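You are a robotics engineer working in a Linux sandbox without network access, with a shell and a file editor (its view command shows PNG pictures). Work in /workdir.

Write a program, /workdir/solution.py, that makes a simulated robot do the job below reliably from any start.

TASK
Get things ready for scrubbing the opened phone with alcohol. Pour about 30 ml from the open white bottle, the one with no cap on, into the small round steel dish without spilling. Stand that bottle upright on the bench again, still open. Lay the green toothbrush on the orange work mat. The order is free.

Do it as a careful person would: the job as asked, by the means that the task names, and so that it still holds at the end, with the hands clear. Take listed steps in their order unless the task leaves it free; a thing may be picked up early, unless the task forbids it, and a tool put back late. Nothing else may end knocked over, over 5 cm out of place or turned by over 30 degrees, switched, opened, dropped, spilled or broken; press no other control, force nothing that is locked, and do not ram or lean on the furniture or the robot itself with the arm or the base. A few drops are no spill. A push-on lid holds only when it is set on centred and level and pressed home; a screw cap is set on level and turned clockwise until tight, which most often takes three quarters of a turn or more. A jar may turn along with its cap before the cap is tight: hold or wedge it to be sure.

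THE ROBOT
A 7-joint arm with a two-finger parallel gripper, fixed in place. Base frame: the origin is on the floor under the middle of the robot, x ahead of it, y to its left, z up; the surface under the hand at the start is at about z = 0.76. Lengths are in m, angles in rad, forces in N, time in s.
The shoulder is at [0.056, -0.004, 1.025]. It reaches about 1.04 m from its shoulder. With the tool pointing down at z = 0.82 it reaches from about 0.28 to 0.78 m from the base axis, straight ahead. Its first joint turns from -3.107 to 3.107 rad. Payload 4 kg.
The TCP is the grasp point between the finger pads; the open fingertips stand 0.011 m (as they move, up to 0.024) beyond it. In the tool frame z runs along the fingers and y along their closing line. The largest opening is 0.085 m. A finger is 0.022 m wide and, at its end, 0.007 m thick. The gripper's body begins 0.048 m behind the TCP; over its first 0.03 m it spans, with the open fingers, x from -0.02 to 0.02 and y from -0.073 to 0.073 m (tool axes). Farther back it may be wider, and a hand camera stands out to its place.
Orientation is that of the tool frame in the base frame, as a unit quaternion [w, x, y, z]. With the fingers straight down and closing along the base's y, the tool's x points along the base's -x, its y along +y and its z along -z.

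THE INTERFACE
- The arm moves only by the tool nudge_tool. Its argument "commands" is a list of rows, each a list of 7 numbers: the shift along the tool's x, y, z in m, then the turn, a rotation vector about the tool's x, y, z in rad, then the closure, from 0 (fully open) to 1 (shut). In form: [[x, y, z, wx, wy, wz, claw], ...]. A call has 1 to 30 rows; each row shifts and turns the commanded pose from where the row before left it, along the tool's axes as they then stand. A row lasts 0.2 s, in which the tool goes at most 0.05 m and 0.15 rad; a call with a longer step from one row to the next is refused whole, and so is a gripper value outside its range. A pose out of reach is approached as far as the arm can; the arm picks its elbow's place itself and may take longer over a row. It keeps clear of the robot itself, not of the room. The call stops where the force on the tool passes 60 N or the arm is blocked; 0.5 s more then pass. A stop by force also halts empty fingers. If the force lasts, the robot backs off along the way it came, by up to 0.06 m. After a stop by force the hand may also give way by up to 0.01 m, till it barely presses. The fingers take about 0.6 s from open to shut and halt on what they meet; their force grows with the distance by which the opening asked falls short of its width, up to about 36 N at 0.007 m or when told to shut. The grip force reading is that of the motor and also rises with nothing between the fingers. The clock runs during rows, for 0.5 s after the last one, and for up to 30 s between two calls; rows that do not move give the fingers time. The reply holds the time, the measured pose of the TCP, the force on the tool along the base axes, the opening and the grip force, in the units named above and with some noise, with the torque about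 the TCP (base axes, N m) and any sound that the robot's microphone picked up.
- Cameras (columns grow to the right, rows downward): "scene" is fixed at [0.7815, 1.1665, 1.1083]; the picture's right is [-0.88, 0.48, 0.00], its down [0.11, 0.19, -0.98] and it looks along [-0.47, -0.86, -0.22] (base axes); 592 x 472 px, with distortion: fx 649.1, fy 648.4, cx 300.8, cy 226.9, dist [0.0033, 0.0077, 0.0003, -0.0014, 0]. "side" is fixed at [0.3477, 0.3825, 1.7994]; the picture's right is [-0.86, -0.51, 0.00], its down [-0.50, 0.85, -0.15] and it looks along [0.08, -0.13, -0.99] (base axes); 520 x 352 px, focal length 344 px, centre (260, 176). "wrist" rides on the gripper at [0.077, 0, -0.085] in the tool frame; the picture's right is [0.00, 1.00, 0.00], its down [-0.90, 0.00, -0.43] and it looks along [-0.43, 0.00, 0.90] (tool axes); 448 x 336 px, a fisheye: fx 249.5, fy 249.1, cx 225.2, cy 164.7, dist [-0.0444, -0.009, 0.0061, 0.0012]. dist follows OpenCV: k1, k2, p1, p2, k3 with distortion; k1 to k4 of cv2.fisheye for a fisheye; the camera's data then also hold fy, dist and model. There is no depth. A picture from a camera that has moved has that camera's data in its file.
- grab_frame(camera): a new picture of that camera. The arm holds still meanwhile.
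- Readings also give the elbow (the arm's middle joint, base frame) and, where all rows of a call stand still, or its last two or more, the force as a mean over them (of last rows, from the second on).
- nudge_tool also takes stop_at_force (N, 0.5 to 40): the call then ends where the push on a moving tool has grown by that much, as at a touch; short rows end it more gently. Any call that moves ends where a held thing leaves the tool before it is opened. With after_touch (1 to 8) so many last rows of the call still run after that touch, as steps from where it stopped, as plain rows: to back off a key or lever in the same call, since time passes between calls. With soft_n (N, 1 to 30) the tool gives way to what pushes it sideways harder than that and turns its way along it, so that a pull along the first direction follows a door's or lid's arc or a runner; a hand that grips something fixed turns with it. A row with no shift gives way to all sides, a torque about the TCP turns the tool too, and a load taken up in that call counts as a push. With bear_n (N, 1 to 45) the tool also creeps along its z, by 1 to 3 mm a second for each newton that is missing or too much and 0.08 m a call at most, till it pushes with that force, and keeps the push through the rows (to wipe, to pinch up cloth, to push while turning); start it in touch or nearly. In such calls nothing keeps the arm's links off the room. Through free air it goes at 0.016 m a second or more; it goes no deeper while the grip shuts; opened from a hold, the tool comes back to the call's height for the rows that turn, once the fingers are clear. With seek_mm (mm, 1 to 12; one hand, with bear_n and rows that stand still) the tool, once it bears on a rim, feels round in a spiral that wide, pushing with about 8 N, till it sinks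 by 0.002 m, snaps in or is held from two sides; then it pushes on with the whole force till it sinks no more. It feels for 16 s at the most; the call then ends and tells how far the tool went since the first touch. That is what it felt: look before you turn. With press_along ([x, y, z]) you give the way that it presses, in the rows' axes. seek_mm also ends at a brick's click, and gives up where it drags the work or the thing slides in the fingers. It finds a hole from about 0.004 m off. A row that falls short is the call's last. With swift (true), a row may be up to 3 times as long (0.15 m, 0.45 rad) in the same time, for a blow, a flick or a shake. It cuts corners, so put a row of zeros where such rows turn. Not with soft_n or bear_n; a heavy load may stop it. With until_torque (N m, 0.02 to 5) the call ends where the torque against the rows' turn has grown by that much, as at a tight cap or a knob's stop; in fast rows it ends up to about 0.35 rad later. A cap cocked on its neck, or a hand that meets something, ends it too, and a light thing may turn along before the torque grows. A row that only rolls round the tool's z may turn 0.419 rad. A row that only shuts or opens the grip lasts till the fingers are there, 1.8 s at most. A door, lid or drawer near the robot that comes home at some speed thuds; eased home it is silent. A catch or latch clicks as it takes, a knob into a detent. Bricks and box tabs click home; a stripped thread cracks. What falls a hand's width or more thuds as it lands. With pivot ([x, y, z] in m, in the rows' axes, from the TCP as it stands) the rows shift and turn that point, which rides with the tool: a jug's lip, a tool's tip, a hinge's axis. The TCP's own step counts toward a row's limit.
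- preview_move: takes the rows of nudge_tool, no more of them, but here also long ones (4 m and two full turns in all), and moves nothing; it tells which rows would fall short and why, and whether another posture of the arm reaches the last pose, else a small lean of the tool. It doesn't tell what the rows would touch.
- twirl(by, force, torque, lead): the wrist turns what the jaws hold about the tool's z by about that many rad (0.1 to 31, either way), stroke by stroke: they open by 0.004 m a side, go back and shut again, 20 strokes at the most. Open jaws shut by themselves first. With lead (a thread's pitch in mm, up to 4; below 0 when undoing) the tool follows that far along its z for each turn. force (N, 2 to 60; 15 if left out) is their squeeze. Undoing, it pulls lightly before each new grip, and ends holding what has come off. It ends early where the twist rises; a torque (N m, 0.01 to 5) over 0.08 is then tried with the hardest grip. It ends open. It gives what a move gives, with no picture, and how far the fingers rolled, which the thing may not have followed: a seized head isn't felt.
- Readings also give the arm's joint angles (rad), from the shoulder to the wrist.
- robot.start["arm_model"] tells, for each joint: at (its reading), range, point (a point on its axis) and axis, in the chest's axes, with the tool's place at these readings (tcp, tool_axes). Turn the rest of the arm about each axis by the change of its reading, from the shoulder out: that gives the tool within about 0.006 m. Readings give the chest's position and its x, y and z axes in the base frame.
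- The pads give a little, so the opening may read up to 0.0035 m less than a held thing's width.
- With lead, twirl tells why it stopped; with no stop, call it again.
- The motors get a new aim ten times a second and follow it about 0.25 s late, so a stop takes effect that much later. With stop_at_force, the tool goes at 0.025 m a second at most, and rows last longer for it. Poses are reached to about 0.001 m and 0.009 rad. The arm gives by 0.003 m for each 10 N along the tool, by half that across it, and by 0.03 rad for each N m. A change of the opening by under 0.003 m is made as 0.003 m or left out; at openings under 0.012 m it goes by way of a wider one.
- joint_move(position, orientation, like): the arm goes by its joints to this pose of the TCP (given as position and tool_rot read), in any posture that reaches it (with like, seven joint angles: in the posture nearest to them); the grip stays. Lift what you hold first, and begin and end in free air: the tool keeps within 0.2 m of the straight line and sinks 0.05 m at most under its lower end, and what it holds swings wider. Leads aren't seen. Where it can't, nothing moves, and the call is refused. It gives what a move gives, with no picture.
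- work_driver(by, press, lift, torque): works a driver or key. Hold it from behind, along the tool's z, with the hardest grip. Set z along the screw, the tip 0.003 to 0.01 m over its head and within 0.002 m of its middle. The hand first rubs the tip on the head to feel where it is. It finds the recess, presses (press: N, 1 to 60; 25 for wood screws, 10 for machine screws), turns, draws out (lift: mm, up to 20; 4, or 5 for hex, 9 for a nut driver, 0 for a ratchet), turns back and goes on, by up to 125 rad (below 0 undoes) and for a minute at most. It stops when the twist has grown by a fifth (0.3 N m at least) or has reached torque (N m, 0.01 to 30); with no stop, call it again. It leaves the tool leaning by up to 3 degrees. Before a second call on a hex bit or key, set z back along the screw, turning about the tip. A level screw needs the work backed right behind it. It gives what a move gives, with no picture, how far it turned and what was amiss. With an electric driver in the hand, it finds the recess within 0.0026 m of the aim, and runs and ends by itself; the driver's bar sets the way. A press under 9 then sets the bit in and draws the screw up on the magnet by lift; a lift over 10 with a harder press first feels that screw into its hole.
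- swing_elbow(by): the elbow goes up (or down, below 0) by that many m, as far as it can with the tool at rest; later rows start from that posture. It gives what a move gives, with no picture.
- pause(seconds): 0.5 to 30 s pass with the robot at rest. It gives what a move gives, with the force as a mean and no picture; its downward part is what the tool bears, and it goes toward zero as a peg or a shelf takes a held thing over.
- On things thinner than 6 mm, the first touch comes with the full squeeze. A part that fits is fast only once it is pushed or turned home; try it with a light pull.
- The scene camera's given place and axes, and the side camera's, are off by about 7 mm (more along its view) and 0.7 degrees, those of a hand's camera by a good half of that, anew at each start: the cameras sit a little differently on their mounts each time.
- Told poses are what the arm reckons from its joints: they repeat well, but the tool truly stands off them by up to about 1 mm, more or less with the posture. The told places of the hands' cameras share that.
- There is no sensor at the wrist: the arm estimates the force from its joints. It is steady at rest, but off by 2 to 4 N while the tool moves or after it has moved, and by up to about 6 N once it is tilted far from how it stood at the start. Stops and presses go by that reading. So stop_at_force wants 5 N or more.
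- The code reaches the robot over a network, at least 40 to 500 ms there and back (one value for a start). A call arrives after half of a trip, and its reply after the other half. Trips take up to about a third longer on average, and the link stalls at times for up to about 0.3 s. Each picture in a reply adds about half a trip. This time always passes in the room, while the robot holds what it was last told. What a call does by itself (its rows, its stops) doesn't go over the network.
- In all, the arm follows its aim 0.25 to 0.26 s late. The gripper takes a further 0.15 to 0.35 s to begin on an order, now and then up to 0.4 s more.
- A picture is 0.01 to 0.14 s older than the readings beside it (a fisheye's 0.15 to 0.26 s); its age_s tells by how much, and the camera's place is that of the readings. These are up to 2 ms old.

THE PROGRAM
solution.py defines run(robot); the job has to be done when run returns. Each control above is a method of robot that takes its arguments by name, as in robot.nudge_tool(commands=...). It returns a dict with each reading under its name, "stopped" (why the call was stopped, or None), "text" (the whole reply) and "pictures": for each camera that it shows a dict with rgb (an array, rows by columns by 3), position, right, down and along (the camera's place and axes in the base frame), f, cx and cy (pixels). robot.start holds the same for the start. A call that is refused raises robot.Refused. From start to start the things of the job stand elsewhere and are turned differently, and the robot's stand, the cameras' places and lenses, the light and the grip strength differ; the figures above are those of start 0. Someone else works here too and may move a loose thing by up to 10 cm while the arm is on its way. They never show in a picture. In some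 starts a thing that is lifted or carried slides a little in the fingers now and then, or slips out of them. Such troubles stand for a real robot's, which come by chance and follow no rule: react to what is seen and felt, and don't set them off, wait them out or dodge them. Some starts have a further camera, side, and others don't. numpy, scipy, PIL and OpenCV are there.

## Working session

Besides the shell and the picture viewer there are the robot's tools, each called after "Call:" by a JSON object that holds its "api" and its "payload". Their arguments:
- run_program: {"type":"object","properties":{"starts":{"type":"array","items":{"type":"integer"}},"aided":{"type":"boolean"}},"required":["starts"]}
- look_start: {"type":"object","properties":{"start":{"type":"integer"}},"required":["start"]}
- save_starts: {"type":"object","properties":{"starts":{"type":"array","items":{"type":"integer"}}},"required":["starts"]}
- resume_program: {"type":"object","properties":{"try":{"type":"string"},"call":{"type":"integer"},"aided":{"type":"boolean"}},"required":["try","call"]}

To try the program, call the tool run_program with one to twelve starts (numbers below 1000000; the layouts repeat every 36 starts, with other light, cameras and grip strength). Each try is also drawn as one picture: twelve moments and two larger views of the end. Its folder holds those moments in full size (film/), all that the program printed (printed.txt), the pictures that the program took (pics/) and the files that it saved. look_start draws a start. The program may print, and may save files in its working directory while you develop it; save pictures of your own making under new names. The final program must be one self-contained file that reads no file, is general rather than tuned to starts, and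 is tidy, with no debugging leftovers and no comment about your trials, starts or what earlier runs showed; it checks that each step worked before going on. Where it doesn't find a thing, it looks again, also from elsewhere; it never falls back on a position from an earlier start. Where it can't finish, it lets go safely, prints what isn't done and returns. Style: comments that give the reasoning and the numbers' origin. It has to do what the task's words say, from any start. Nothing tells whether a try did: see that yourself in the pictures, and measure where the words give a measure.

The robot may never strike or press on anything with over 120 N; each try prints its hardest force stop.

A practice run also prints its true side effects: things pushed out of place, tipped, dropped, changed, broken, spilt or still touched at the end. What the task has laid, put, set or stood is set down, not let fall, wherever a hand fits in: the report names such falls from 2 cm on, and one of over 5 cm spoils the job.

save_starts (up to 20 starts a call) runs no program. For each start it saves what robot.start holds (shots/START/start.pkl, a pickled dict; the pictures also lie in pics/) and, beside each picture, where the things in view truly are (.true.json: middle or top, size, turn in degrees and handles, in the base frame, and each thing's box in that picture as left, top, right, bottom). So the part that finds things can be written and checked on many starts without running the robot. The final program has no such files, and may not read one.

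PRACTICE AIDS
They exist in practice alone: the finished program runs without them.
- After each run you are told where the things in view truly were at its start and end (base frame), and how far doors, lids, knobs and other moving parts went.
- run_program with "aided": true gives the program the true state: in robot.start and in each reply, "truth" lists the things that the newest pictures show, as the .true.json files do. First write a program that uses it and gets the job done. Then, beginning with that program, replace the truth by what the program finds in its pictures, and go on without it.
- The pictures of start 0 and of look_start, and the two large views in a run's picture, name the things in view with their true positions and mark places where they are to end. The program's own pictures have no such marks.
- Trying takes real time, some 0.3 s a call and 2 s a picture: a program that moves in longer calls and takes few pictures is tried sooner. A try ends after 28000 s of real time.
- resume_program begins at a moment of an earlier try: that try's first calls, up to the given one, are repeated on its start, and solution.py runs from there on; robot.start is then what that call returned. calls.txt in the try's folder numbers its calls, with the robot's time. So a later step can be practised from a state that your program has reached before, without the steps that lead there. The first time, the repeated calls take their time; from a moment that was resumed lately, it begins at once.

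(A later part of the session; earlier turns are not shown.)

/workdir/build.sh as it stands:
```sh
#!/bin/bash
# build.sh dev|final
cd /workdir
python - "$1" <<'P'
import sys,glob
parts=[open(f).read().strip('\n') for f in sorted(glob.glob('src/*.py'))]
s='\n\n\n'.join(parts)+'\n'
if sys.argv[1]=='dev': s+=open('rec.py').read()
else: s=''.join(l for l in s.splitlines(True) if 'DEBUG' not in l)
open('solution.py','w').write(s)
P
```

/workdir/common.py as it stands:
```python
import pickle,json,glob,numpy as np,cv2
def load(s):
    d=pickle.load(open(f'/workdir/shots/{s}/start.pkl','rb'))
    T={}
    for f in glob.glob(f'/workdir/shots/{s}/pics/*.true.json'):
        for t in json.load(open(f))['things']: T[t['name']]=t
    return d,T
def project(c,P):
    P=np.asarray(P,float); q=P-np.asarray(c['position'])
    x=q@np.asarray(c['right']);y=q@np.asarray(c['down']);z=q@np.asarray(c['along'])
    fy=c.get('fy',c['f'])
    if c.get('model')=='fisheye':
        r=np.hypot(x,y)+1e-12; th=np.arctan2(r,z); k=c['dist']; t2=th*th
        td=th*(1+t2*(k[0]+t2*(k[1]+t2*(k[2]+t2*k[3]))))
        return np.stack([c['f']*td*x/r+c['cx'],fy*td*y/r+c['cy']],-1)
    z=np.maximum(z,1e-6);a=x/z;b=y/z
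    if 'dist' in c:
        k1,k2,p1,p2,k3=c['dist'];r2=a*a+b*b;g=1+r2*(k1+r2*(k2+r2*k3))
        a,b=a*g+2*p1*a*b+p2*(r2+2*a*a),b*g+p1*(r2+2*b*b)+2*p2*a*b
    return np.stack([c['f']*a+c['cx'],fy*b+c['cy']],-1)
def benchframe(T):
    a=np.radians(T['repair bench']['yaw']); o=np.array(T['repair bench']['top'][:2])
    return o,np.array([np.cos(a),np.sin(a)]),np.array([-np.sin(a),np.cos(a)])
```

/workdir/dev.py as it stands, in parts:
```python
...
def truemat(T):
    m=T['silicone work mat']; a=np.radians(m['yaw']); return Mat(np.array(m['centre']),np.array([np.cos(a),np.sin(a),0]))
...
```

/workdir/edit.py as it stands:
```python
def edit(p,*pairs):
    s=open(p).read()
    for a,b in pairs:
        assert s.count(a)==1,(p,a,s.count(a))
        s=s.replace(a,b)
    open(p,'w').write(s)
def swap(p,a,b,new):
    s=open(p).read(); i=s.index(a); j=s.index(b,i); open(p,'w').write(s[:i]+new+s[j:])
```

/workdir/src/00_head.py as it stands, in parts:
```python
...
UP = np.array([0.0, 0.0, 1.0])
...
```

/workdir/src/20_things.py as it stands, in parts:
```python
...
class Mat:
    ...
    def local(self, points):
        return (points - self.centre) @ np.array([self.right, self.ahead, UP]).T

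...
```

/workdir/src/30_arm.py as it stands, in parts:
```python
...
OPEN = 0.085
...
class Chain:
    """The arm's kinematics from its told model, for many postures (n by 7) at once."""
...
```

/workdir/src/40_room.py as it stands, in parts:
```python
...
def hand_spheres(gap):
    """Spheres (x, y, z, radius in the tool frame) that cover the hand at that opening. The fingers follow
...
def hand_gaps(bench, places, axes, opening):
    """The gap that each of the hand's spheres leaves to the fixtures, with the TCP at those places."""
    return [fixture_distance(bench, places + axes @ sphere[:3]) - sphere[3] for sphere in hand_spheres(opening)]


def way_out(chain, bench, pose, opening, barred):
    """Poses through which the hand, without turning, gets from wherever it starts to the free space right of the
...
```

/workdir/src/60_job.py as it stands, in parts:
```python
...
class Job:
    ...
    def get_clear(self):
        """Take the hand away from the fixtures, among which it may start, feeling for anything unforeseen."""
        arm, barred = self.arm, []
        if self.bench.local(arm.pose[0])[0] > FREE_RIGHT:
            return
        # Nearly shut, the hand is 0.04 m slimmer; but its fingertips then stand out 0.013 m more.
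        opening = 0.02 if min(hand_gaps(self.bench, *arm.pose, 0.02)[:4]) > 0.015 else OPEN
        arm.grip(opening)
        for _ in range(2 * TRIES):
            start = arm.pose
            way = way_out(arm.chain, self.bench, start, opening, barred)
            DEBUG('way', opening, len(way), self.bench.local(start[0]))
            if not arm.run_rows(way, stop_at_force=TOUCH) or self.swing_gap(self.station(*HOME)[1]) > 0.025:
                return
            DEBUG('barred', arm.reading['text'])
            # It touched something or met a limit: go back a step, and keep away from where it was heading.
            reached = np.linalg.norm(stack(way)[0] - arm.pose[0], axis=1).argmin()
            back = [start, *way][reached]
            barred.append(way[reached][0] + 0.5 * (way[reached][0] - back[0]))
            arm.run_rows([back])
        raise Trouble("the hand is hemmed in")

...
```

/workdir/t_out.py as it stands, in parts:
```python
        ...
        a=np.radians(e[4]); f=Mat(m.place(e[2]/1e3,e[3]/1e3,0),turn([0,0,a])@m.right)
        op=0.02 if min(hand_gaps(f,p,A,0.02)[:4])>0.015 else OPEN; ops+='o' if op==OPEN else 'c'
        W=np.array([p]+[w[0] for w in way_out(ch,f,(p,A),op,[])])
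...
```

```bash
cd /workdir && cat src/22_round.py src/24_stereo.py src/50_bottle.py src/55_brush.py; cat dev.py rec.py t_w.py t_v.py
```

```text
# ---------------------------------------------------------------- the bottle and the dish

def ring_mean(weights, grid, inner, outer, sector=None):
    """At each cell, the mean weight between two radii round it, all round or in one twelfth of the circle."""
    reach = int(outer / grid.step) + 1
    y, x = np.mgrid[-reach:reach + 1, -reach:reach + 1] * grid.step
    kernel = (np.hypot(x, y) >= inner) & (np.hypot(x, y) <= outer)
    if sector is not None:
        kernel &= np.floor(np.arctan2(y, x) * 6 / np.pi) % 12 == sector
    return cv2.filter2D(weights, -1, kernel / kernel.sum(), borderType=cv2.BORDER_CONSTANT)


def peak(scores, grid, z):
    _, best, _, spot = cv2.minMaxLoc(scores)
    return grid.place(*spot, z), best


def greyness(rgb):
    """1 where a pixel has no colour, falling to 0 on the way to the wood's (0.53 in the sum of the tints)
    and as fast toward any other colour."""
    red, yellow, _ = tints(rgb)
    return np.clip((0.42 - np.maximum(np.abs(red + yellow), 2 * np.abs(red - yellow))) / 0.14, 0, 1)


def paleness(rgb):
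    """Log of a pixel's weakest channel over the usual one in the picture's upper half, which is wood:
    about 0.6 for white things, 0 to 0.7 for the dish's floor, under -0.5 for black things."""
    weakest = np.log(cv2.GaussianBlur(rgb.min(2).astype(np.float32), (0, 0), 0.7) + 8)
    return weakest - np.median(weakest[:len(weakest) // 2])


def whiteness(rgb):
    return np.clip(paleness(rgb) / 0.4, 0, 1)


def find_dish(views, grid):
    """Centre of the dish's rim, or None: a grey disc of its size that ends all round, is not black
    like a phone or the jar's lid, nor white at its edge like the tray and the bottles."""
    z, edge = BENCH_Z + DISH_HEIGHT, DISH_RADIUS + 0.001
    grey = evidence(views, grid, z, greyness)
    lit = evidence(views, grid, z, lambda rgb: np.clip(paleness(rgb) / 0.3 + 1.3, 0, 1))
    white = evidence(views, grid, z, lambda rgb: np.clip(paleness(rgb) / 0.3 - 1, 0, 1))
    steps = np.sort([ring_mean(grey, grid, edge - 0.006, edge, k) - ring_mean(grey, grid, edge, edge + 0.006, k)
                     for k in range(12)], 0)
    # The two poorest sectors are forgiven, for a neighbour or a finger in the way, and the best four ignored.
    scores = steps[2:8].mean(0) * ring_mean(grey * lit, grid, 0, 0.02)
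    scores *= 1 - ring_mean(white, grid, edge - 0.008, edge)
    rough, score = peak(scores, grid, z)
    DEBUG('dish', score)
    near = np.linalg.norm(grid.points(z) - rough, axis=-1) < 0.008
    # The dish scores about 0.6; the bar is half of that.
    return peak(steps.mean(0) * near, grid, z)[0] if score > 0.3 else None


def find_bottle(views, grid):
    """Centre of the open bottle's mouth, or None: an upright white body with a dark, colourless hole
    on top. The capped bottle is blue there."""
    top = BENCH_Z + BOTTLE_HEIGHT
    body = np.min([ring_mean(evidence(views, grid, BENCH_Z + h, whiteness), grid, 0.012, 0.022)
                   for h in (0.04, 0.06, SHOULDER_HEIGHT)], 0)
    white = evidence(views, grid, top, whiteness)
    hole = evidence(views, grid, top, lambda rgb: (1 - whiteness(rgb)) * (tints(rgb)[0] > -0.3))
    scores = body * ring_mean(hole, grid, 0, 0.009) * ring_mean(white, grid, 0.011, NECK_RADIUS + 0.001)
    centre, score = peak(scores, grid, top)
    DEBUG('bottle', score)
    # Each factor is about 0.9 on the open bottle; the bar is at 0.75 each.
    return centre if score > 0.42 else None


def spokes(axis, count):
    """Unit vectors round an axis."""
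    first = unit(np.cross(axis, np.eye(3)[np.argmin(np.abs(axis))]))
    angles = np.arange(count)[:, None] * 2 * np.pi / count
    return np.cos(angles) * first + np.sin(angles) * np.cross(axis, first)


def fit_dish(view, guess):
    """Centre of the dish's rim in the view from the tilted hand, if it is within 12 mm of the guess; else None.
    Grey inside and wood outside all round would score 1; the bar is at 0.4."""
    grid = Grid(guess, (0.025, 0.025), 0.001)
    centres, out, grey = grid.points(guess[2])[:, :, None], spokes(UP, 48), greyness(view.rgb)
    inside, outside = (view.project(centres + (DISH_RADIUS + more) * out) for more in (-0.0015, 0.0025))
    # With the fingers shut on the bottle, the picture is free down to 68 % of its height at both sides.
    seen = view.shows(inside, 0.68) & view.shows(outside, 0.68)
    steps = ((pick(grey, inside) - pick(grey, outside)) * seen).sum(-1) / np.maximum(seen.sum(-1), len(out) / 2)
    centre, score = peak(cv2.GaussianBlur(steps, (0, 0), 1), grid, guess[2])
    DEBUG('dishfit', score, centre - guess)
    return centre if score > 0.4 else None


def fit_mouth(view, guess, axis, across, along):
    """Centre of the bottle's rim in a close view, sought within `across` of the guess's axis and `along`
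    up and down it; None if no rim is there. The rim's known size gives its distance."""
    grey = cv2.GaussianBlur(view.rgb.astype(np.float32).mean(2), (0, 0), 0.7)
    light = np.log(grey + 8)
    out = spokes(axis, 32)
    middle = NECK_RADIUS - WALL / 2

    def score(centres, blur):
        soft = cv2.GaussianBlur(light, (0, 0), blur)
        inside, rim, outside = (view.sample(centres[:, None] + r * out, soft)[0]
                                for r in (middle - 0.002, middle, middle + 0.002))
        # The rim is brighter than the inside all round; behind it there may be something as white.
        return (np.tanh((rim - inside) / 0.15) + 0.5 * np.tanh((rim - outside) / 0.15)).mean(1)

    # The search runs along the line of sight in long steps, since distance only changes the rim's size.
    sight = (guess - view.at) / ((guess - view.at) @ axis)
    best = guess
    for span, rise, step, blur in ((across, along, 0.001, 1.2), (0.0012, 0.004, 0.0003, 0.5)):
        side = np.arange(-span, span + 1e-6, step)
        a, b, c = (m.reshape(-1, 1) for m in np.meshgrid(side, side, np.arange(-rise, rise + 1e-6, 4 * step)))
        centres = best + a * out[0] + b * out[8] + c * (axis if step == 0.001 else sight)
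        centres = centres[(view.at - centres) @ axis > 0.012]
        scores = score(centres, blur)
        best = centres[scores.argmax()]
    DEBUG('rim', scores.max())
    # A perfect rim scores 1.5.
    if scores.max() < 0.6:
        return None

    # The rim's inner and outer edges then give the centre to a fraction of a pixel.
    out = spokes(axis, 72)
    offsets = np.linspace(-0.0007, 0.0007, 29)
    for _ in range(2):
        pixels, radii, weights = [], [], []
        for radius, sign in ((NECK_RADIUS - WALL, 1), (NECK_RADIUS, -1)):
            profiles = view.sample(best + (radius + offsets)[:, None] * out[:, None], grey)[0]
            slopes = sign * ndimage.gaussian_filter1d(profiles, 2, axis=1, order=1, mode="nearest")
            peaks = slopes.argmax(1)
            pixels.append(view.project(best + (radius + offsets[peaks])[:, None] * out))
            radii.append(np.full(len(out), radius))
            weights.append(np.clip(slopes.max(1) / np.median(grey) / 0.005, 0, 1))
        rays, radii, weights = view.rays(np.concatenate(pixels)), np.concatenate(radii), np.concatenate(weights)

        def misses(centre):
            hits = view.at + rays * (((centre - view.at) @ axis) / (rays @ axis))[:, None]
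            return weights * (np.linalg.norm(hits - centre, axis=1) - radii)

        best = least_squares(misses, best, loss="cauchy", f_scale=0.00015, x_scale=0.001).x
    return best


def liquid_level(view, mouth):
    """Height of the liquid over the standing bottle's foot, or None. Seen through the neck, the far inner
    wall is dark above the liquid's edge and about half as bright again below it."""
    heights = np.arange(0.004, SHOULDER_HEIGHT, 0.00025)
    away = unit(flat(mouth - view.at))
    angles = np.linspace(-0.7, 0.7, 71)[:, None]
    arc = (BOTTLE_RADIUS - WALL) * (np.cos(angles) * away + np.sin(angles) * np.cross(UP, away))
    points = mouth + arc + (heights - BOTTLE_HEIGHT)[:, None, None] * UP
    seen = np.ones(points.shape[:2], bool)
    for z in (mouth[2], mouth[2] - NECK_LENGTH):
        crossing = view.at + (points - view.at) * ((z - view.at[2]) / (points[..., 2:] - view.at[2]))
        # A margin of 1.2 mm keeps the white neck's blur out.
        seen &= np.linalg.norm((crossing - mouth)[..., :2], axis=-1) < NECK_RADIUS - WALL - 0.0012
    wall = np.where(seen, view.sample(points, view.rgb.astype(np.float32).mean(2))[0], np.nan)
    # The fall in brightness over 3 mm of height; the median over the arc ignores drops on the wall.
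    falls = wall[:-12] - wall[12:]
    rows = np.isfinite(falls).sum(1) >= 15
    if not rows.any():
        return None
    fall = np.zeros(len(falls))
    fall[rows] = np.nanmedian(falls[rows], axis=1) / np.nanmedian(wall)
    fall = ndimage.gaussian_filter1d(fall, 3)
    DEBUG('fall', fall.max())
    # The edge, blurred, takes off 0.16 of the brightness or more; the bar is half of that.
    return heights[fall.argmax() + 6] if fall.max() > 0.08 else None


def millilitres(level):
    """What the bottle's straight part holds up to that level."""
    return 1e6 * np.pi * (BOTTLE_RADIUS - WALL) ** 2 * (level - WALL)
# ---------------------------------------------------------------- what stands in the way

def raised_points(view, others):
    """Points of whatever stands on the bench, by stereo: for each pixel the height at which the
    other views agree best with it, kept where they agree well and clearly better than on the bench."""
    def window(image):
        return cv2.blur(image, (7, 7))

    def light(v):
        return np.log(cv2.GaussianBlur(v.rgb.astype(np.float32).mean(2), (0, 0), 0.8) + 8)

    pixels = np.stack(np.indices(view.rgb.shape[:2])[::-1], -1).astype(float)
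    rays = view.rays(pixels)
    rays /= -np.minimum(rays[..., 2:], -0.2)
    own = light(view)
    mean = window(own)
    # The floor under the variances, (1 % of the brightness) squared, keeps blank patches from matching.
    spread = window(own * own) - mean * mean + 1e-4
    heights = BENCH_Z + np.arange(0, 0.17, 0.005)
    match = np.zeros((len(heights), *own.shape), np.float32)
    for other in others:
        image = light(other)
        for layer, z in zip(match, heights):
            seen, valid = other.sample(view.at + rays * (view.at[2] - z), image)
            seen_mean = window(seen)
            layer += valid * (window(own * seen) - mean * seen_mean) / len(others) \
                / np.sqrt(spread * (window(seen * seen) - seen_mean * seen_mean + 1e-4))
    best = match.argmax(0)
    good = view.shows(pixels) & (match.max(0) > 0.85) & (match.max(0) > match[:2].max(0) + 0.1)
    good &= (best > 1) & (best < len(heights) - 1)
    # A true surface gives patches of like heights; chance matches are specks.
    good &= np.abs(best - cv2.medianBlur((best * good).astype(np.uint8), 5)) <= 1
    return (view.at + rays * (view.at[2] - heights[best])[..., None])[good]


def tops_of(points):
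    """The stereo's points as the tops of obstacles."""
    # Surfaces give 30 to 50 points within 7 mm of each other. Over 0.135 m there is only the microscope's lamp.
    dense = cKDTree(points).query_ball_point(points, 0.007, return_length=True) >= 20
    points = points[dense & (points[:, 2] < BENCH_Z + 0.135)]
    # Thin parts on top, like the flux bottle's needle (0.135 m on a body seen to 0.093 m), are missed.
    return np.c_[points[:, :2], BENCH_Z + 1.45 * (points[:, 2] - BENCH_Z)]
# ---------------------------------------------------------------- poses with the bottle

# With the tool pitched so and at these heights on the bottle's axis, the hand camera's line of sight runs down
# the neck to the far wall, over the levels of a bottle that is a third to two thirds full.
PEEK_PITCH, PEEK_HEIGHTS = np.radians(35), (0.068, 0.08, 0.06)
# 9 mm to spare on each side of the bottle, and slimmer between its neighbours than fully open.
BOTTLE_OPENING = 0.072
# The bottle's foot passes over the dish's rim, and is not high enough to come to much harm if it slips.
CARRY_HEIGHT = 0.035
# With flat fingers the tipped bottle lies on the lower pad, so its weight hardly pulls it out of the grip.
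# At this pitch the lower knuckle still stays 0.02 m over the bench.
POUR_PITCH = np.radians(20)


class Hold:
    """A side grip on the bottle's straight part: the fingers' pitch, and the TCP's height over the foot.
    `up` and `mouth` are the bottle's axis and the centre of its rim in the tool frame."""

    def __init__(self, pitch, height):
        self.pitch, self.height = pitch, height
        self.up = np.array([np.cos(pitch), 0, -np.sin(pitch)])
        self.mouth = (BOTTLE_HEIGHT - height) * self.up
        self.spheres = np.array([(*((h - height) * self.up), r)
                                 for h, r in ((0.02, 0.03), (0.045, 0.029), (0.07, 0.029), (0.104, 0.017))])


# The first keeps the hand 0.03 m over the bench and its clutter. The flatter one, with 0.017 m, takes less
# room when pouring beside the microscope.
HOLDS = (Hold(np.radians(30), 0.048), Hold(np.radians(20), 0.056))


def peek_pose(bottle, heading, height=PEEK_HEIGHTS[0]):
    return flat(bottle) + (BENCH_Z + height) * UP, hand_axes(heading, PEEK_PITCH)


def way_in(bottle, heading):
    """The poses before the peek: one high enough to come to by the joints, and one with the fingertips
    0.02 m short of the bottle."""
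    place, axes = peek_pose(bottle, heading)
    near = place - 0.07 * axes[:, 2], axes
    return [raised(near, 0.11), near]


def grasp_pose(bottle, heading, hold):
    return flat(bottle) + (BENCH_Z + hold.height) * UP, hand_axes(heading, hold.pitch)


def pour_pose(dish, hold, way, mouth, tilt):
    """The pose that tilts the bottle by `tilt` toward the dish. The tilt comes from a roll about the fingers, so
    that the arm barely moves; `way` is the fingers' heading and the side to roll to (1 is right)."""
    heading, side = way
    pitch = hold.pitch + (POUR_PITCH - hold.pitch) * min(1, tilt / np.radians(60))
    # The bottle's axis is hold.up; its upward part after pitch and roll has to be cos(tilt).
    cos_roll = (np.cos(tilt) - np.sin(hold.pitch) * np.sin(pitch)) / (np.cos(hold.pitch) * np.cos(pitch))
    axes = hand_axes(heading, pitch) @ turn([0, 0, side * np.arccos(np.clip(cos_roll, -1, 1))])
    toward = unit(flat(axes @ hold.up)) if tilt > 0.01 else side * axes[:, 1]
    # The lip starts beside the dish and is over it from 25 degrees on. It ends 5 mm short of the centre, as
    # the stream arcs forward, and 30 mm over the rim, which the bottle's belly then clears by 16 mm.
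    short = 0.005 + 0.045 * (1 - np.sin(tilt))
    height = CARRY_HEIGHT + BOTTLE_HEIGHT * np.cos(tilt) + (BOTTLE_RADIUS - NECK_RADIUS) * np.sin(tilt)
    lip = flat(dish) - short * toward + (BENCH_Z + max(height, DISH_HEIGHT + 0.03)) * UP
    return lip - NECK_RADIUS * (toward * np.cos(tilt) - UP * np.sin(tilt)) - axes @ mouth, axes


def plan_pour(chain, room, bottle, dish, hold):
    """(score, (heading of the grasp, way of the pour), posture to begin in). Grasps and pours are ranked
    apart first, and the best of each are then tried together with the carry between them."""
    def fetch(heading):
        high, near = way_in(bottle, heading)
        grasp = grasp_pose(bottle, heading, hold)
        return [high, *between(high, near, 2), *between(near, peek_pose(bottle, heading), 2),
                grasp, raised(grasp, CARRY_HEIGHT)]

    def tip(way):
        return [pour_pose(dish, hold, way, hold.mouth, tilt) for tilt in np.radians([0, 16, 32, 48, 64, 79, 94])]

    empty, holding = hand_spheres(BOTTLE_OPENING), np.r_[hand_spheres(2 * BOTTLE_RADIUS), hold.spheres]
    fetching, carrying, tipping = [empty] * 6 + [holding], [holding] * 7, [holding] * 7
    headings = list(room.bench.heading + np.radians(np.arange(-60, 136, 5)))
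    ways = list(itertools.product(headings, (-1, 1)))
    fetches = {heading: fetch(heading) for _, heading, _ in rank(chain, room, headings, fetch, fetching)[:16]}
    tips = {way: tip(way) for _, way, _ in rank(chain, room, ways, tip, tipping)[:16]}

    def whole(choice):
        before, after = fetches[choice[0]], tips[choice[1]]
        return before + between(before[-1], after[0], len(carrying) + 1)[:-1] + after

    return rank(chain, room, list(itertools.product(fetches, tips)), whole, fetching + carrying + tipping)[0]


def pour_angle(keep):
    """The tilt (degrees) at which the pour leaves `keep` ml in the bottle. The liquid's surface, 0.05 m wide and
    0.105 m long, swings about the lip, which makes 4.87 ml a degree. The 65.5 ml that the shoulder holds back
    at 89 degrees are gauged by the level."""
    return np.clip(89 - (keep - 65.5) / 4.87, 78, 98)
# ---------------------------------------------------------------- poses with the brush

# Shut fingertips stand 0.024 m beyond the TCP; they are to stay 2 mm over the surface.
TIP_REACH = 0.026
# From this far over the grasp the hand camera sees the whole brush.
HOVER = 0.16
# Over the tin (0.013 m) and the phone's parts, and no higher, should it slip.
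BRUSH_LIFT = 0.018
# 0.01 m to spare on each side of the handle.
BRUSH_OPENING = 0.032


def brush_poses(mat, brush, strip, grip):
    """The poses that take the brush and that lay it on the strip, with the fingers straight down. `grip` is
    the end over which the camera stands (1 or -1), and how far from the middle toward it the handle is taken."""
    end, offset = grip
    first = end * brush[1]
    # The brush is turned the shorter way, and let go 1 mm over the mat.
    places = ((brush[0], first, MAT_Z if mat.bears(brush[0] + offset * first) else BENCH_Z),
              (strip[0], strip[1] * np.copysign(1, strip[1] @ first), MAT_Z + 0.001))
    return [(middle + offset * along + (z + TIP_REACH) * UP, hand_axes(np.arctan2(along[1], along[0]), np.pi / 2))
            for middle, along, z in places]


def plan_brush(chain, room, views, mat, brush, strip):
    """(score, grip, posture to begin in): a grip for which the hand has room, near the brush's middle, where the
    fingertips come down on bare bench or mat."""
    def route(grip):
        take, leave = brush_poses(mat, brush, strip, grip)
        return [raised(take, HOVER), raised(take, HOVER / 2), take, raised(take, BRUSH_LIFT),
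                *between(raised(take, BRUSH_LIFT), raised(leave, BRUSH_LIFT), 6),
                leave, raised(leave, HOVER / 2), raised(leave, HOVER)]

    grid = Grid(brush[0], (0.2, 0.2), 0.002)
    bare = np.abs(evidence(views, grid, MAT_Z, orangeness))
    # The fingertips are 0.022 m wide and 0.007 m thick.
    tips = np.array(list(itertools.product((-0.011, 0, 0.011), (-0.024, -0.016, 0.016, 0.024), [0])))

    def merit(plan):
        place, axes = brush_poses(mat, brush, strip, plan[1])[0]
        return plan[0] + 0.03 * pick(bare, grid.cell(place + tips @ axes.T)).mean() - 0.3 * abs(plan[1][1])

    hand, plans = hand_spheres(BRUSH_OPENING), []
    for offset in (0, -0.02, 0.02, -0.04, 0.04):
        # The brush counts by its middle line, since the stereo draws its neighbours too wide.
        line = [(x * BRUSH_LENGTH - offset, 0, TIP_REACH - BRUSH_OUTLINE, 0) for x in np.linspace(-0.5, 0.5, 11)]
        held = np.r_[hand, line]
        plans += rank(chain, room, [(1, offset), (-1, offset)], route, [hand] * 3 + [held] * 7 + [hand] * 3)
    return max([plan for plan in plans if plan[0] >= LEAST_SCORE] or plans, key=merit)
import glob,pickle,json,time,sys
for f in sorted(glob.glob('/workdir/src/*.py')): exec(compile(open(f).read(),f,'exec'))
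np.set_printoptions(precision=4,suppress=True,linewidth=170)
def runlog(name):
    return pickle.load(open(glob.glob(f'/workdir/runs/{name}')[0]+'/log.pkl','rb'))
def truths(r): return {t['name']:t for t in r['truth']}
def bframe(T):
    a=np.radians(T['repair bench']['yaw']); o=np.array([*T['repair bench']['top'][:2],0])
    return o,np.array([np.cos(a),np.sin(a),0]),np.array([-np.sin(a),np.cos(a),0])
def tile(ims,cols,out='/workdir/v/a.png'):
    H=max(i.shape[0] for i in ims);W=max(i.shape[1] for i in ims)
    ims=[i if i.ndim==3 else np.dstack([i]*3) for i in ims]
    ims=[cv2.copyMakeBorder(np.clip(i,0,255).astype(np.uint8),0,H-i.shape[0],0,W-i.shape[1],0) for i in ims]
    while len(ims)%cols: ims.append(np.zeros_like(ims[0]))
    cv2.imwrite(out,np.vstack([np.hstack(ims[i:i+cols]) for i in range(0,len(ims),cols)])[...,::-1])
S6=[1,2,3,6,8,13,15,17,22,26,28,38]
S9=[0,4,6,7,9,14,16,21,25,38]
def grabs(log): return [r for n,k,r in log if n=='grab_frame' and k['camera']=='wrist']
def wpics(log): return [r['pictures']['wrist'] for r in grabs(log)]
def alltruth(log):
    T={}
    for n,k,r in log:
        if isinstance(r,dict):
            for t in r.get('truth',[]): T.setdefault(t['name'],t)
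    return T
def truemat(T):
    m=T['silicone work mat']; a=np.radians(m['yaw']); return Mat(np.array(m['centre']),np.array([np.cos(a),np.sin(a),0]))
def plot(curves,title='',size=(500,260),xt=10):
    im=np.full((size[1],size[0],3),255,np.uint8)
    X=np.concatenate([np.asarray(c[0],float) for c in curves]); Y=np.concatenate([np.ma.filled(np.ma.asarray(c[1],float),np.nan) for c in curves])
    x0,x1,y0,y1=np.nanmin(X),np.nanmax(X),np.nanmin(Y),np.nanmax(Y)
    fx=lambda x:(x-x0)/(x1-x0)*(size[0]-20)+10; fy=lambda y:size[1]-20-(y-y0)/(y1-y0+1e-9)*(size[1]-40)
    for t in np.arange(np.ceil(x0/xt)*xt,x1,xt):
        cv2.line(im,(int(fx(t)),0),(int(fx(t)),size[1]),(220,220,220)); cv2.putText(im,'%g'%t,(int(fx(t)),size[1]-4),0,.4,(0,0,0))
    for c,col in zip(curves,itertools.cycle([(200,0,0),(0,150,0),(0,0,220),(200,120,0),(150,0,150),(0,150,150)])):
        y=np.ma.filled(np.ma.asarray(c[1],float),np.nan); ok=np.isfinite(y)
        if ok.any(): cv2.polylines(im,[np.c_[fx(np.asarray(c[0])[ok]),fy(y[ok])].astype(np.int32)],False,col,1,cv2.LINE_AA)
    cv2.putText(im,f'{title} [{y0:.3g},{y1:.3g}]',(10,14),0,.5,(0,0,0)); return im

def DEBUG(*a): print('#',*a)
def mount_of(log):
    P=wpics(log); mat=truemat(alltruth(log))
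    return calibrate([P[i] for i in (0,1,4,7)],Grid(mat.place(.18,.13,0),(.62,.56),.00125,mat.right))[0]

import pickle as _pk, time as _tm
class _Rec:
    def __init__(s,r): s._r=r; s.start=r.start; s.Refused=r.Refused; s.log=[('start',{},r.start)]
    def __getattr__(s,n):
        def call(**k):
            try: r=getattr(s._r,n)(**k)
            except s._r.Refused as e:
                s.log.append((n,k,str(e))); raise
            s.log.append((n,k,r)); return r
        return call
_run=run
def run(robot):
    r=_Rec(robot)
    try: _run(r)
    finally: _pk.dump(r.log,open('log.pkl','wb'))
def DEBUG(*a):
    np.set_printoptions(precision=3,suppress=True,linewidth=200); open('debug.txt','a').write(' '.join(str(round(float(x),4) if isinstance(x,float) else x) for x in a)+'\n')
exec(open('dev.py').read())
from common import load
for s in map(int,sys.argv[2:]):
    log=runlog(f'{sys.argv[1]}_start{s}'); d,T=load(s); m=truemat(T)
    for n,k,r in log[:30]:
        if n in('start','nudge_tool','joint_move'):
            print(n,len(k.get('commands',[])),r['clock'],m.local(np.array(r['position'])).round(3),r['contact_force'],r.get('torque'),m.local(np.array(r['elbow'])).round(2),np.round(r['joint angles'],2),str(r.get('stopped'))[:60])
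            if n=='joint_move': break
exec(open('dev.py').read())
from common import load
ims=[]
for s in map(int,sys.argv[1:]):
    d,T=load(s); P=d['pictures']
    ims+=[cv2.resize(P[n]['rgb'],(448,336)) for n in ('scene','wrist','side') if n in P]
    print(s,np.round(d['joint angles'],2),d['elbow'])
tile(ims,3)
```

```bash
cd /workdir && ls; ls runs 2>/dev/null | tail; python t_v.py 1010 1046 2>&1 | tail -3
```

```text
boxes.txt
build.sh
cfg.py
common.py
dev.py
edit.py
fixed.pkl
materr.pkl
mic.pkl
mounts.pkl
mounts9.pkl
pics
rec.py
runs
shots
solution.py
src
src_v1
start0
t_box.py
t_br.py
t_cal.py
t_cal2.py
t_cal3.py
t_col.py
t_det.py
t_det2.py
t_det3.py
t_diag.py
t_dish.py
t_fd.py
t_geo.py
t_ik.py
t_k.py
t_l2.py
t_lay.py
t_lev.py
t_lev2.py
t_lev3.py
t_list.py
t_marg.py
t_mat.py
t_mat2.py
t_mat3.py
t_mat4.py
t_mic.py
t_mic2.py
t_mont.py
t_moved.py
t_n.py
t_out.py
t_out2.py
t_pics.py
t_plan.py
t_plan2.py
t_plan3.py
t_pole.py
t_pour.py
t_ring.py
t_ring2.py
t_s60.py
t_sh.py
t_sh2.py
t_st.py
t_tilt.py
t_v.py
t_v2.py
t_w.py
tops.pkl
v
x1.py
x2.py
x3.py
x4.py
xlib.py
017_start60
017_start62
017_start68
017_start74
021_start1010
021_start1014
021_start1028
021_start1038
021_start1050
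022_start1008
1010 [ 1.59  0.67  0.27  1.09 -0.17  1.41  1.79] [0.06, 0.262, 1.354]
1046 [ 1.46  0.68 -0.    1.05  0.    1.41  1.68] [0.095, 0.2619, 1.3521]
```

View /workdir/v/a.png

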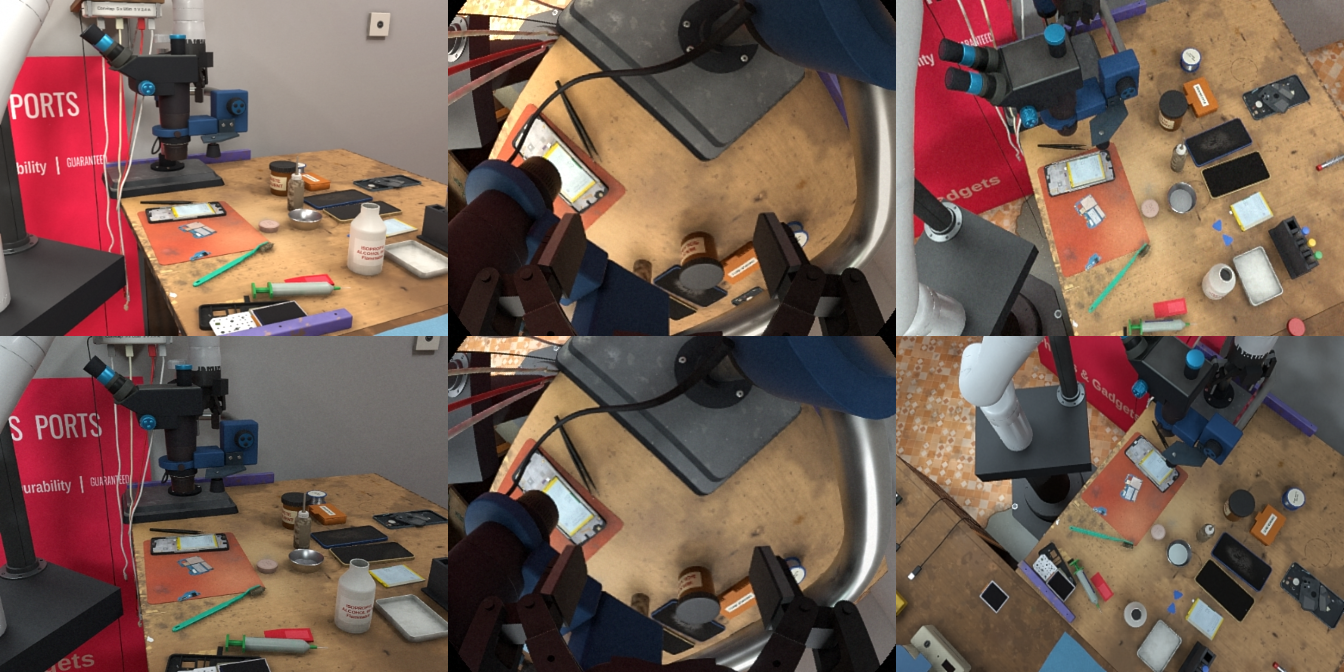

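```bash
cd /workdir && cat > t_bay.py <<'P'
exec(open('dev.py').read())
from common import load
names=['head','port','eyep','tubes','knobs','tube','focus','plate','bracket','lamp','boom','post','foot','shelf','hub','leads']
sn=['tipL','tipR','f2L','f2R','k1L','k1R','k2L','k2R','b1','b2','b3','b4','b5','cam','m1','m2','m3']
def gaps(m,p,A,op):
    S=hand_spheres(op); loc=m.local(p+S[:,:3]@A.T)[:,None,:]
    return np.linalg.norm(loc-np.clip(loc,FIXTURES[...,0],FIXTURES[...,1]),axis=-1)-S[:,3:]
for s in (1010,1046):
    d,T=load(s); m=truemat(T)
    w,x,y,z=d['tool_rot']; A=Rot.from_quat([x,y,z,w]).as_matrix(); p=np.array(d['position']); ch=Chain(d)
    print(s,m.local(p),'axes in mat',(np.array([m.right,m.ahead,UP])@A).round(2).T.tolist())
    for op in (OPEN,0.05,0.02):
        G=gaps(m,p,A,op); print(op,[(sn[i],names[j],round(G[i,j]*1e3)) for i,j in zip(*np.where(G<0.025))])
    for op in (OPEN,0.02):
        print('way',op)
        for pt,_ in way_out(ch,m,(p,A),op,[]):
            G=gaps(m,pt,A,op); print(m.local(pt).round(3),[(sn[i],names[j],round(G[i,j]*1e3)) for i,j in zip(*np.where(G<0.015))])
P
python t_bay.py
```

```text
1010 [-0.2509  0.0579  0.9934] axes in mat [[-0.68, -0.73, -0.0], [-0.73, 0.68, 0.0], [-0.0, 0.0, -1.0]]
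0.085 [('tipL', 'tube', 13), ('tipL', 'focus', 17), ('tipR', 'boom', 5), ('f2L', 'head', 10), ('f2L', 'tube', 6), ('f2L', 'focus', 13), ('f2R', 'boom', -2), ('k1L', 'head', -1), ('k1L', 'tube', 2), ('k1L', 'focus', 9), ('k1R', 'boom', 9), ('k2L', 'head', -1), ('k2L', 'tube', 18), ('k2L', 'focus', 18), ('k2L', 'leads', 24), ('b1', 'head', 19), ('b2', 'head', 21), ('b3', 'shelf', 22), ('b4', 'shelf', 12), ('cam', 'post', 7), ('cam', 'leads', -9), ('m1', 'hub', 13), ('m1', 'leads', -9), ('m2', 'hub', 23), ('m2', 'leads', 11), ('m3', 'post', 12)]
0.05 [('tipR', 'boom', 17), ('f2L', 'head', 22), ('f2L', 'tube', 19), ('f2L', 'focus', 20), ('f2R', 'boom', 10), ('k1L', 'head', 6), ('k1L', 'tube', 8), ('k1L', 'focus', 10), ('k1R', 'boom', 12), ('k2L', 'head', 6), ('k2L', 'tube', 22), ('k2L', 'focus', 20), ('b1', 'head', 19), ('b2', 'head', 21), ('b3', 'shelf', 22), ('b4', 'shelf', 12), ('cam', 'post', 7), ('cam', 'leads', -9), ('m1', 'hub', 13), ('m1', 'leads', -9), ('m2', 'hub', 23), ('m2', 'leads', 11), ('m3', 'post', 12)]
0.02 [('f2R', 'boom', 21), ('k1L', 'head', 12), ('k1L', 'tube', 14), ('k1L', 'focus', 14), ('k1R', 'boom', 15), ('k2L', 'head', 11), ('k2L', 'focus', 23), ('b1', 'head', 19), ('b2', 'head', 21), ('b3', 'shelf', 22), ('b4', 'shelf', 12), ('cam', 'post', 7), ('cam', 'leads', -9), ('m1', 'hub', 13), ('m1', 'leads', -9), ('m2', 'hub', 23), ('m2', 'leads', 11), ('m3', 'post', 12)]
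way 0.085
[-0.266  0.073  1.008] [('tipR', 'boom', -10), ('f2R', 'boom', -4), ('k1L', 'head', 14), ('k1R', 'post', 12), ('k2L', 'head', 14), ('k2R', 'post', 13), ('cam', 'post', -8), ('cam', 'leads', 6), ('m1', 'hub', 9), ('m1', 'leads', 6)]
[-0.251  0.088  1.023] [('tipL', 'focus', 13), ('tipR', 'boom', -13), ('f2L', 'head', 12), ('f2L', 'tube', 12), ('f2L', 'focus', 7), ('f2R', 'boom', 11), ('k1L', 'head', 3), ('k2L', 'head', 5), ('cam', 'post', 7)]
[-0.251  0.103  1.038] [('tipL', 'focus', 13), ('tipR', 'boom', 2), ('f2L', 'focus', 15), ('k1L', 'head', 14), ('cam', 'post', 8)]
[-0.236  0.118  1.053] [('tipL', 'focus', 2)]
[-0.221  0.133  1.068] [('tipL', 'focus', 12)]
[-0.206  0.148  1.083] []
[-0.191  0.148  1.098] []
[-0.176  0.148  1.098] []
[-0.161  0.148  1.098] []
[-0.146  0.148  1.098] []
[-0.131  0.148  1.113] []
[-0.116  0.148  1.113] []
[-0.101  0.148  1.113] []
[-0.086  0.163  1.098] []
[-0.071  0.178  1.083] []
[-0.056  0.193  1.068] []
[-0.041  0.208  1.053] []
[-0.026  0.208  1.038] []
[-0.011  0.208  1.038] []
[0.004 0.208 1.023] []
[0.019 0.208 1.023] []
[0.034 0.193 1.023] []
[0.049 0.178 1.008] []
[0.064 0.163 1.008] []
[0.079 0.148 0.993] []
[0.094 0.133 0.993] []
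[0.109 0.118 0.993] []
[0.124 0.103 0.993] []
[0.139 0.088 0.993] []
[0.154 0.073 0.993] []
way 0.02
[-0.251  0.073  1.008] [('tipR', 'boom', 12), ('f2R', 'boom', 8), ('k1L', 'head', 14), ('k2L', 'head', 14), ('cam', 'post', 7), ('cam', 'leads', 6), ('m1', 'hub', 9), ('m1', 'leads', 6)]
[-0.251  0.088  1.023] [('tipR', 'boom', -3), ('f2R', 'boom', 11), ('cam', 'post', 7)]
[-0.236  0.103  1.038] [('tipL', 'boom', 9), ('tipR', 'boom', 2)]
[-0.236  0.118  1.053] []
[-0.221  0.133  1.068] []
[-0.206  0.133  1.083] []
[-0.191  0.133  1.098] []
[-0.176  0.133  1.098] []
[-0.161  0.133  1.113] []
[-0.146  0.133  1.113] []
[-0.131  0.133  1.113] []
[-0.116  0.133  1.113] []
[-0.101  0.148  1.113] []
[-0.086  0.133  1.128] []
[-0.071  0.133  1.128] []
[-0.056  0.148  1.113] []
[-0.041  0.163  1.098] []
[-0.026  0.178  1.083] []
[-0.011  0.193  1.068] []
[0.004 0.193 1.053] []
[0.019 0.193 1.038] []
[0.034 0.193 1.023] []
[0.049 0.178 1.008] []
[0.064 0.163 1.008] []
[0.079 0.148 0.993] []
[0.094 0.133 0.993] []
[0.109 0.118 0.993] []
[0.124 0.103 0.993] []
[0.139 0.088 0.993] []
[0.154 0.073 0.993] []
1046 [-0.2539  0.0629  0.9932] axes in mat [[-0.68, -0.73, 0.0], [-0.73, 0.68, 0.0], [-0.0, 0.0, -1.0]]
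0.085 [('tipL', 'tube', 16), ('tipL', 'focus', 18), ('tipR', 'boom', 0), ('f2L', 'head', 13), ('f2L', 'tube', 10), ('f2L', 'focus', 13), ('f2R', 'boom', -7), ('k1L', 'head', 2), ('k1L', 'tube', 5), ('k1L', 'focus', 8), ('k1R', 'boom', 7), ('k1R', 'post', 24), ('k2L', 'head', 2), ('k2L', 'tube', 20), ('k2L', 'focus', 18), ('k2R', 'post', 25), ('b1', 'head', 24), ('b4', 'shelf', 17), ('cam', 'post', 4), ('cam', 'leads', -3), ('m1', 'hub', 15), ('m1', 'leads', -4), ('m2', 'leads', 16), ('m3', 'post', 10)]
0.05 [('tipR', 'boom', 12), ('f2L', 'head', 25), ('f2L', 'tube', 22), ('f2L', 'focus', 22), ('f2R', 'boom', 5), ('k1L', 'head', 9), ('k1L', 'tube', 11), ('k1L', 'focus', 11), ('k1R', 'boom', 9), ('k2L', 'head', 9), ('k2L', 'tube', 24), ('k2L', 'focus', 21), ('b1', 'head', 24), ('b4', 'shelf', 17), ('cam', 'post', 4), ('cam', 'leads', -3), ('m1', 'hub', 15), ('m1', 'leads', -4), ('m2', 'leads', 16), ('m3', 'post', 10)]
0.02 [('tipR', 'boom', 22), ('f2R', 'boom', 16), ('k1L', 'head', 15), ('k1L', 'tube', 17), ('k1L', 'focus', 16), ('k1R', 'boom', 12), ('k2L', 'head', 14), ('k2L', 'focus', 25), ('b1', 'head', 24), ('b4', 'shelf', 17), ('cam', 'post', 4), ('cam', 'leads', -3), ('m1', 'hub', 15), ('m1', 'leads', -4), ('m2', 'leads', 16), ('m3', 'post', 10)]
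way 0.085
[-0.254  0.078  1.008] [('tipR', 'boom', -13), ('f2L', 'head', 10), ('f2L', 'tube', 10), ('f2L', 'focus', 10), ('f2R', 'boom', -5), ('k1L', 'head', 2), ('k1L', 'tube', 14), ('k1L', 'focus', 10), ('k2L', 'head', 3), ('cam', 'post', 4), ('cam', 'leads', 12), ('m1', 'hub', 13), ('m1', 'leads', 11)]
[-0.254  0.093  1.023] [('tipR', 'boom', -13), ('f2L', 'focus', 10), ('f2R', 'boom', 10), ('k1L', 'head', 9), ('k2L', 'head', 11), ('cam', 'post', 4)]
[-0.254  0.108  1.038] [('tipR', 'boom', 2), ('cam', 'post', 5)]
[-0.239  0.123  1.053] [('tipL', 'focus', 4)]
[-0.224  0.138  1.068] [('tipL', 'focus', 12)]
[-0.209  0.138  1.083] []
[-0.194  0.138  1.098] []
[-0.179  0.138  1.098] []
[-0.164  0.153  1.098] []
[-0.149  0.153  1.098] []
[-0.134  0.153  1.098] []
[-0.119  0.138  1.113] []
[-0.104  0.153  1.113] []
[-0.089  0.168  1.098] []
[-0.074  0.183  1.083] []
[-0.059  0.198  1.068] []
[-0.044  0.198  1.053] []
[-0.029  0.213  1.038] []
[-0.014  0.213  1.038] []
[0.001 0.198 1.038] []
[0.016 0.198 1.023] []
[0.031 0.198 1.023] []
[0.046 0.183 1.023] []
[0.061 0.168 1.008] []
[0.076 0.153 0.993] []
[0.091 0.138 0.993] []
[0.106 0.123 0.993] []
[0.121 0.108 0.993] []
[0.136 0.093 0.993] []
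[0.151 0.078 0.993] []
way 0.02
[-0.254  0.078  1.008] [('tipR', 'boom', 7), ('f2R', 'boom', 4), ('cam', 'post', 4), ('cam', 'leads', 12), ('m1', 'hub', 13), ('m1', 'leads', 11)]
[-0.254  0.078  1.023] [('tipR', 'boom', 7), ('cam', 'post', 4), ('cam', 'leads', 12), ('m1', 'shelf', 15), ('m1', 'hub', 7), ('m1', 'leads', 11)]
[-0.239  0.093  1.038] [('tipR', 'boom', 3), ('m1', 'shelf', 13)]
[-0.239  0.108  1.053] []
[-0.224  0.123  1.068] []
[-0.209  0.138  1.083] []
[-0.194  0.138  1.098] []
[-0.179  0.138  1.098] []
[-0.164  0.138  1.113] []
[-0.149  0.138  1.113] []
[-0.134  0.138  1.113] []
[-0.119  0.138  1.113] []
[-0.104  0.138  1.113] []
[-0.089  0.123  1.128] []
[-0.074  0.123  1.128] []
[-0.059  0.123  1.128] []
[-0.044  0.138  1.113] []
[-0.029  0.153  1.098] []
[-0.014  0.168  1.083] []
[0.001 0.183 1.068] []
[0.016 0.183 1.053] []
[0.031 0.183 1.038] []
[0.046 0.183 1.023] []
[0.061 0.168 1.008] []
[0.076 0.153 0.993] []
[0.091 0.138 0.993] []
[0.106 0.123 0.993] []
[0.121 0.108 0.993] []
[0.136 0.093 0.993] []
[0.151 0.078 0.993] []
```

```bash
cd /workdir && python - <<'P'
from edit import *
edit('src/60_job.py',("""        # Nearly shut, the hand is 0.04 m slimmer; but its fingertips then stand out 0.013 m more.
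        opening = 0.02 if min(hand_gaps(self.bench, *arm.pose, 0.02)[:4]) > 0.015 else OPEN
""","""        # Nearly shut, the hand is 0.04 m slimmer; but its fingertips then stand out 0.013 m more. So it shuts
        # where the fingers have that much room, or clearly gain some by it.
        slim, wide = (min(hand_gaps(self.bench, *arm.pose, opening)[:4]) for opening in (0.02, OPEN))
        opening = 0.02 if slim > min(0.015, wide + 0.008) else OPEN
"""))
edit('t_out.py',("op=0.02 if min(hand_gaps(f,p,A,0.02)[:4])>0.015 else OPEN;","sl,wi=(min(hand_gaps(f,p,A,o)[:4]) for o in (0.02,OPEN)); op=0.02 if sl>min(0.015,wi+0.008) else OPEN;"))
P
python t_out.py; ./build.sh dev; awk 'length>120' solution.py
```

```text
   7 [-0.05 -0.19  1.12] g0  11 ooooocooooo n 15 end [ 0.16 -0.17  1.12] mast 0.42 miss 0.000 [11, 11, 11, 11, 11, 6, 11, 11, 11, 11, 11]
  11 [-0.09 -0.16  1.2 ] g0  21 o n 17 end [ 0.15 -0.12  1.2 ] mast 0.23 miss 0.000 [21]
  14 [-0.21 -0.28  1.08] g0  14 ccccccccccc n 28 end [ 0.16 -0.25  1.08] mast 0.28 miss 0.062 [14, 14, 14, 14, 14, 14, 14, 14, 14, 14, 14]
  22 [-0.02 -0.07  1.08] g0  -2 cocoocccooc n 13 end [ 0.16 -0.14  1.08] mast 0.37 miss 0.000 [0, 0, 0, 0, 0, 0, 0, 0, 0, 0, 0]
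  27 [-0.14 -0.16  1.2 ] g0  13 oooooocoooo n 21 end [ 0.16 -0.12  1.2 ] mast 0.23 miss 0.000 [13, 13, 13, 13, 13, 13, 12, 13, 13, 13, 13]
  32 [-0.11 -0.18  1.2 ] g0  13 ooooooooooo n 19 end [ 0.16 -0.1   1.2 ] mast 0.22 miss 0.000 [13, 13, 13, 13, 13, 13, 13, 13, 13, 13, 13]
1004 [-0.14 -0.21  1.2 ] g0  12 ocoooocoooc n 21 end [ 0.16 -0.12  1.2 ] mast 0.21 miss 0.000 [12, 12, 12, 12, 12, 12, 12, 12, 12, 12, 12]
1009 [-0.12 -0.24  1.12] g0 -10 ccccccccccc n 20 end [ 0.16 -0.15  1.12] mast 0.18 miss 0.000 [11, 11, 11, 11, 11, 11, 11, 11, 11, 11, 11]
1010 [-0.25  0.06  0.99] g0  -9 ccccccccccc n 31 end [0.15 0.07 0.99] mast 0.43 miss 0.000 [-6, 0, 0, -6, -6, -6, 0, -5, -6, 0, 0]
1012 [-0.08 -0.16  1.2 ] g0  24 o n 17 end [ 0.16 -0.11  1.2 ] mast 0.24 miss 0.000 [24]
1014 [-0.14 -0.19  1.2 ] g0  12 oooooooooco n 21 end [ 0.16 -0.17  1.2 ] mast 0.24 miss 0.000 [12, 12, 12, 12, 12, 12, 12, 12, 12, 12, 12]
1028 [-0.1  -0.22  1.02] g0 -14 ccccccccccc n 18 end [ 0.15 -0.18  1.02] mast 0.17 miss 0.000 [0, 0, 0, 0, 0, 0, 0, 0, 0, 0, 0]
1034 [-0.1  -0.1   1.12] g0 -13 ooooooooooo n 18 end [ 0.16 -0.13  1.12] mast 0.30 miss 0.000 [0, 0, 0, 0, 0, 0, 0, 0, 0, 0, 0]
1038 [-0.11 -0.11  1.12] g0 -11 ooooooooooo n 19 end [ 0.16 -0.11  1.12] mast 0.29 miss 0.000 [0, 0, 0, 0, 0, 0, 0, 0, 0, 0, 0]
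1046 [-0.25  0.06  0.99] g0  -7 ccccccccccc n 31 end [0.15 0.08 0.99] mast 0.44 miss 0.000 [0, 0, 0, 0, -8, 0, -8, -8, -8, 0, -8]
1057 [-0.07 -0.19  1.2 ] g0  12 ooooocooooo n 16 end [ 0.15 -0.11  1.2 ] mast 0.22 miss 0.000 [12, 12, 12, 12, 12, 12, 12, 12, 12, 12, 12]
        DEBUG('plan', score, np.degrees([heading - self.bench.heading, way[0] - self.bench.heading, hold.pitch]), way[1], posture)
    np.set_printoptions(precision=3,suppress=True,linewidth=200); open('debug.txt','a').write(' '.join(str(round(float(x),4) if isinstance(x,float) else x) for x in a)+'\n')
```

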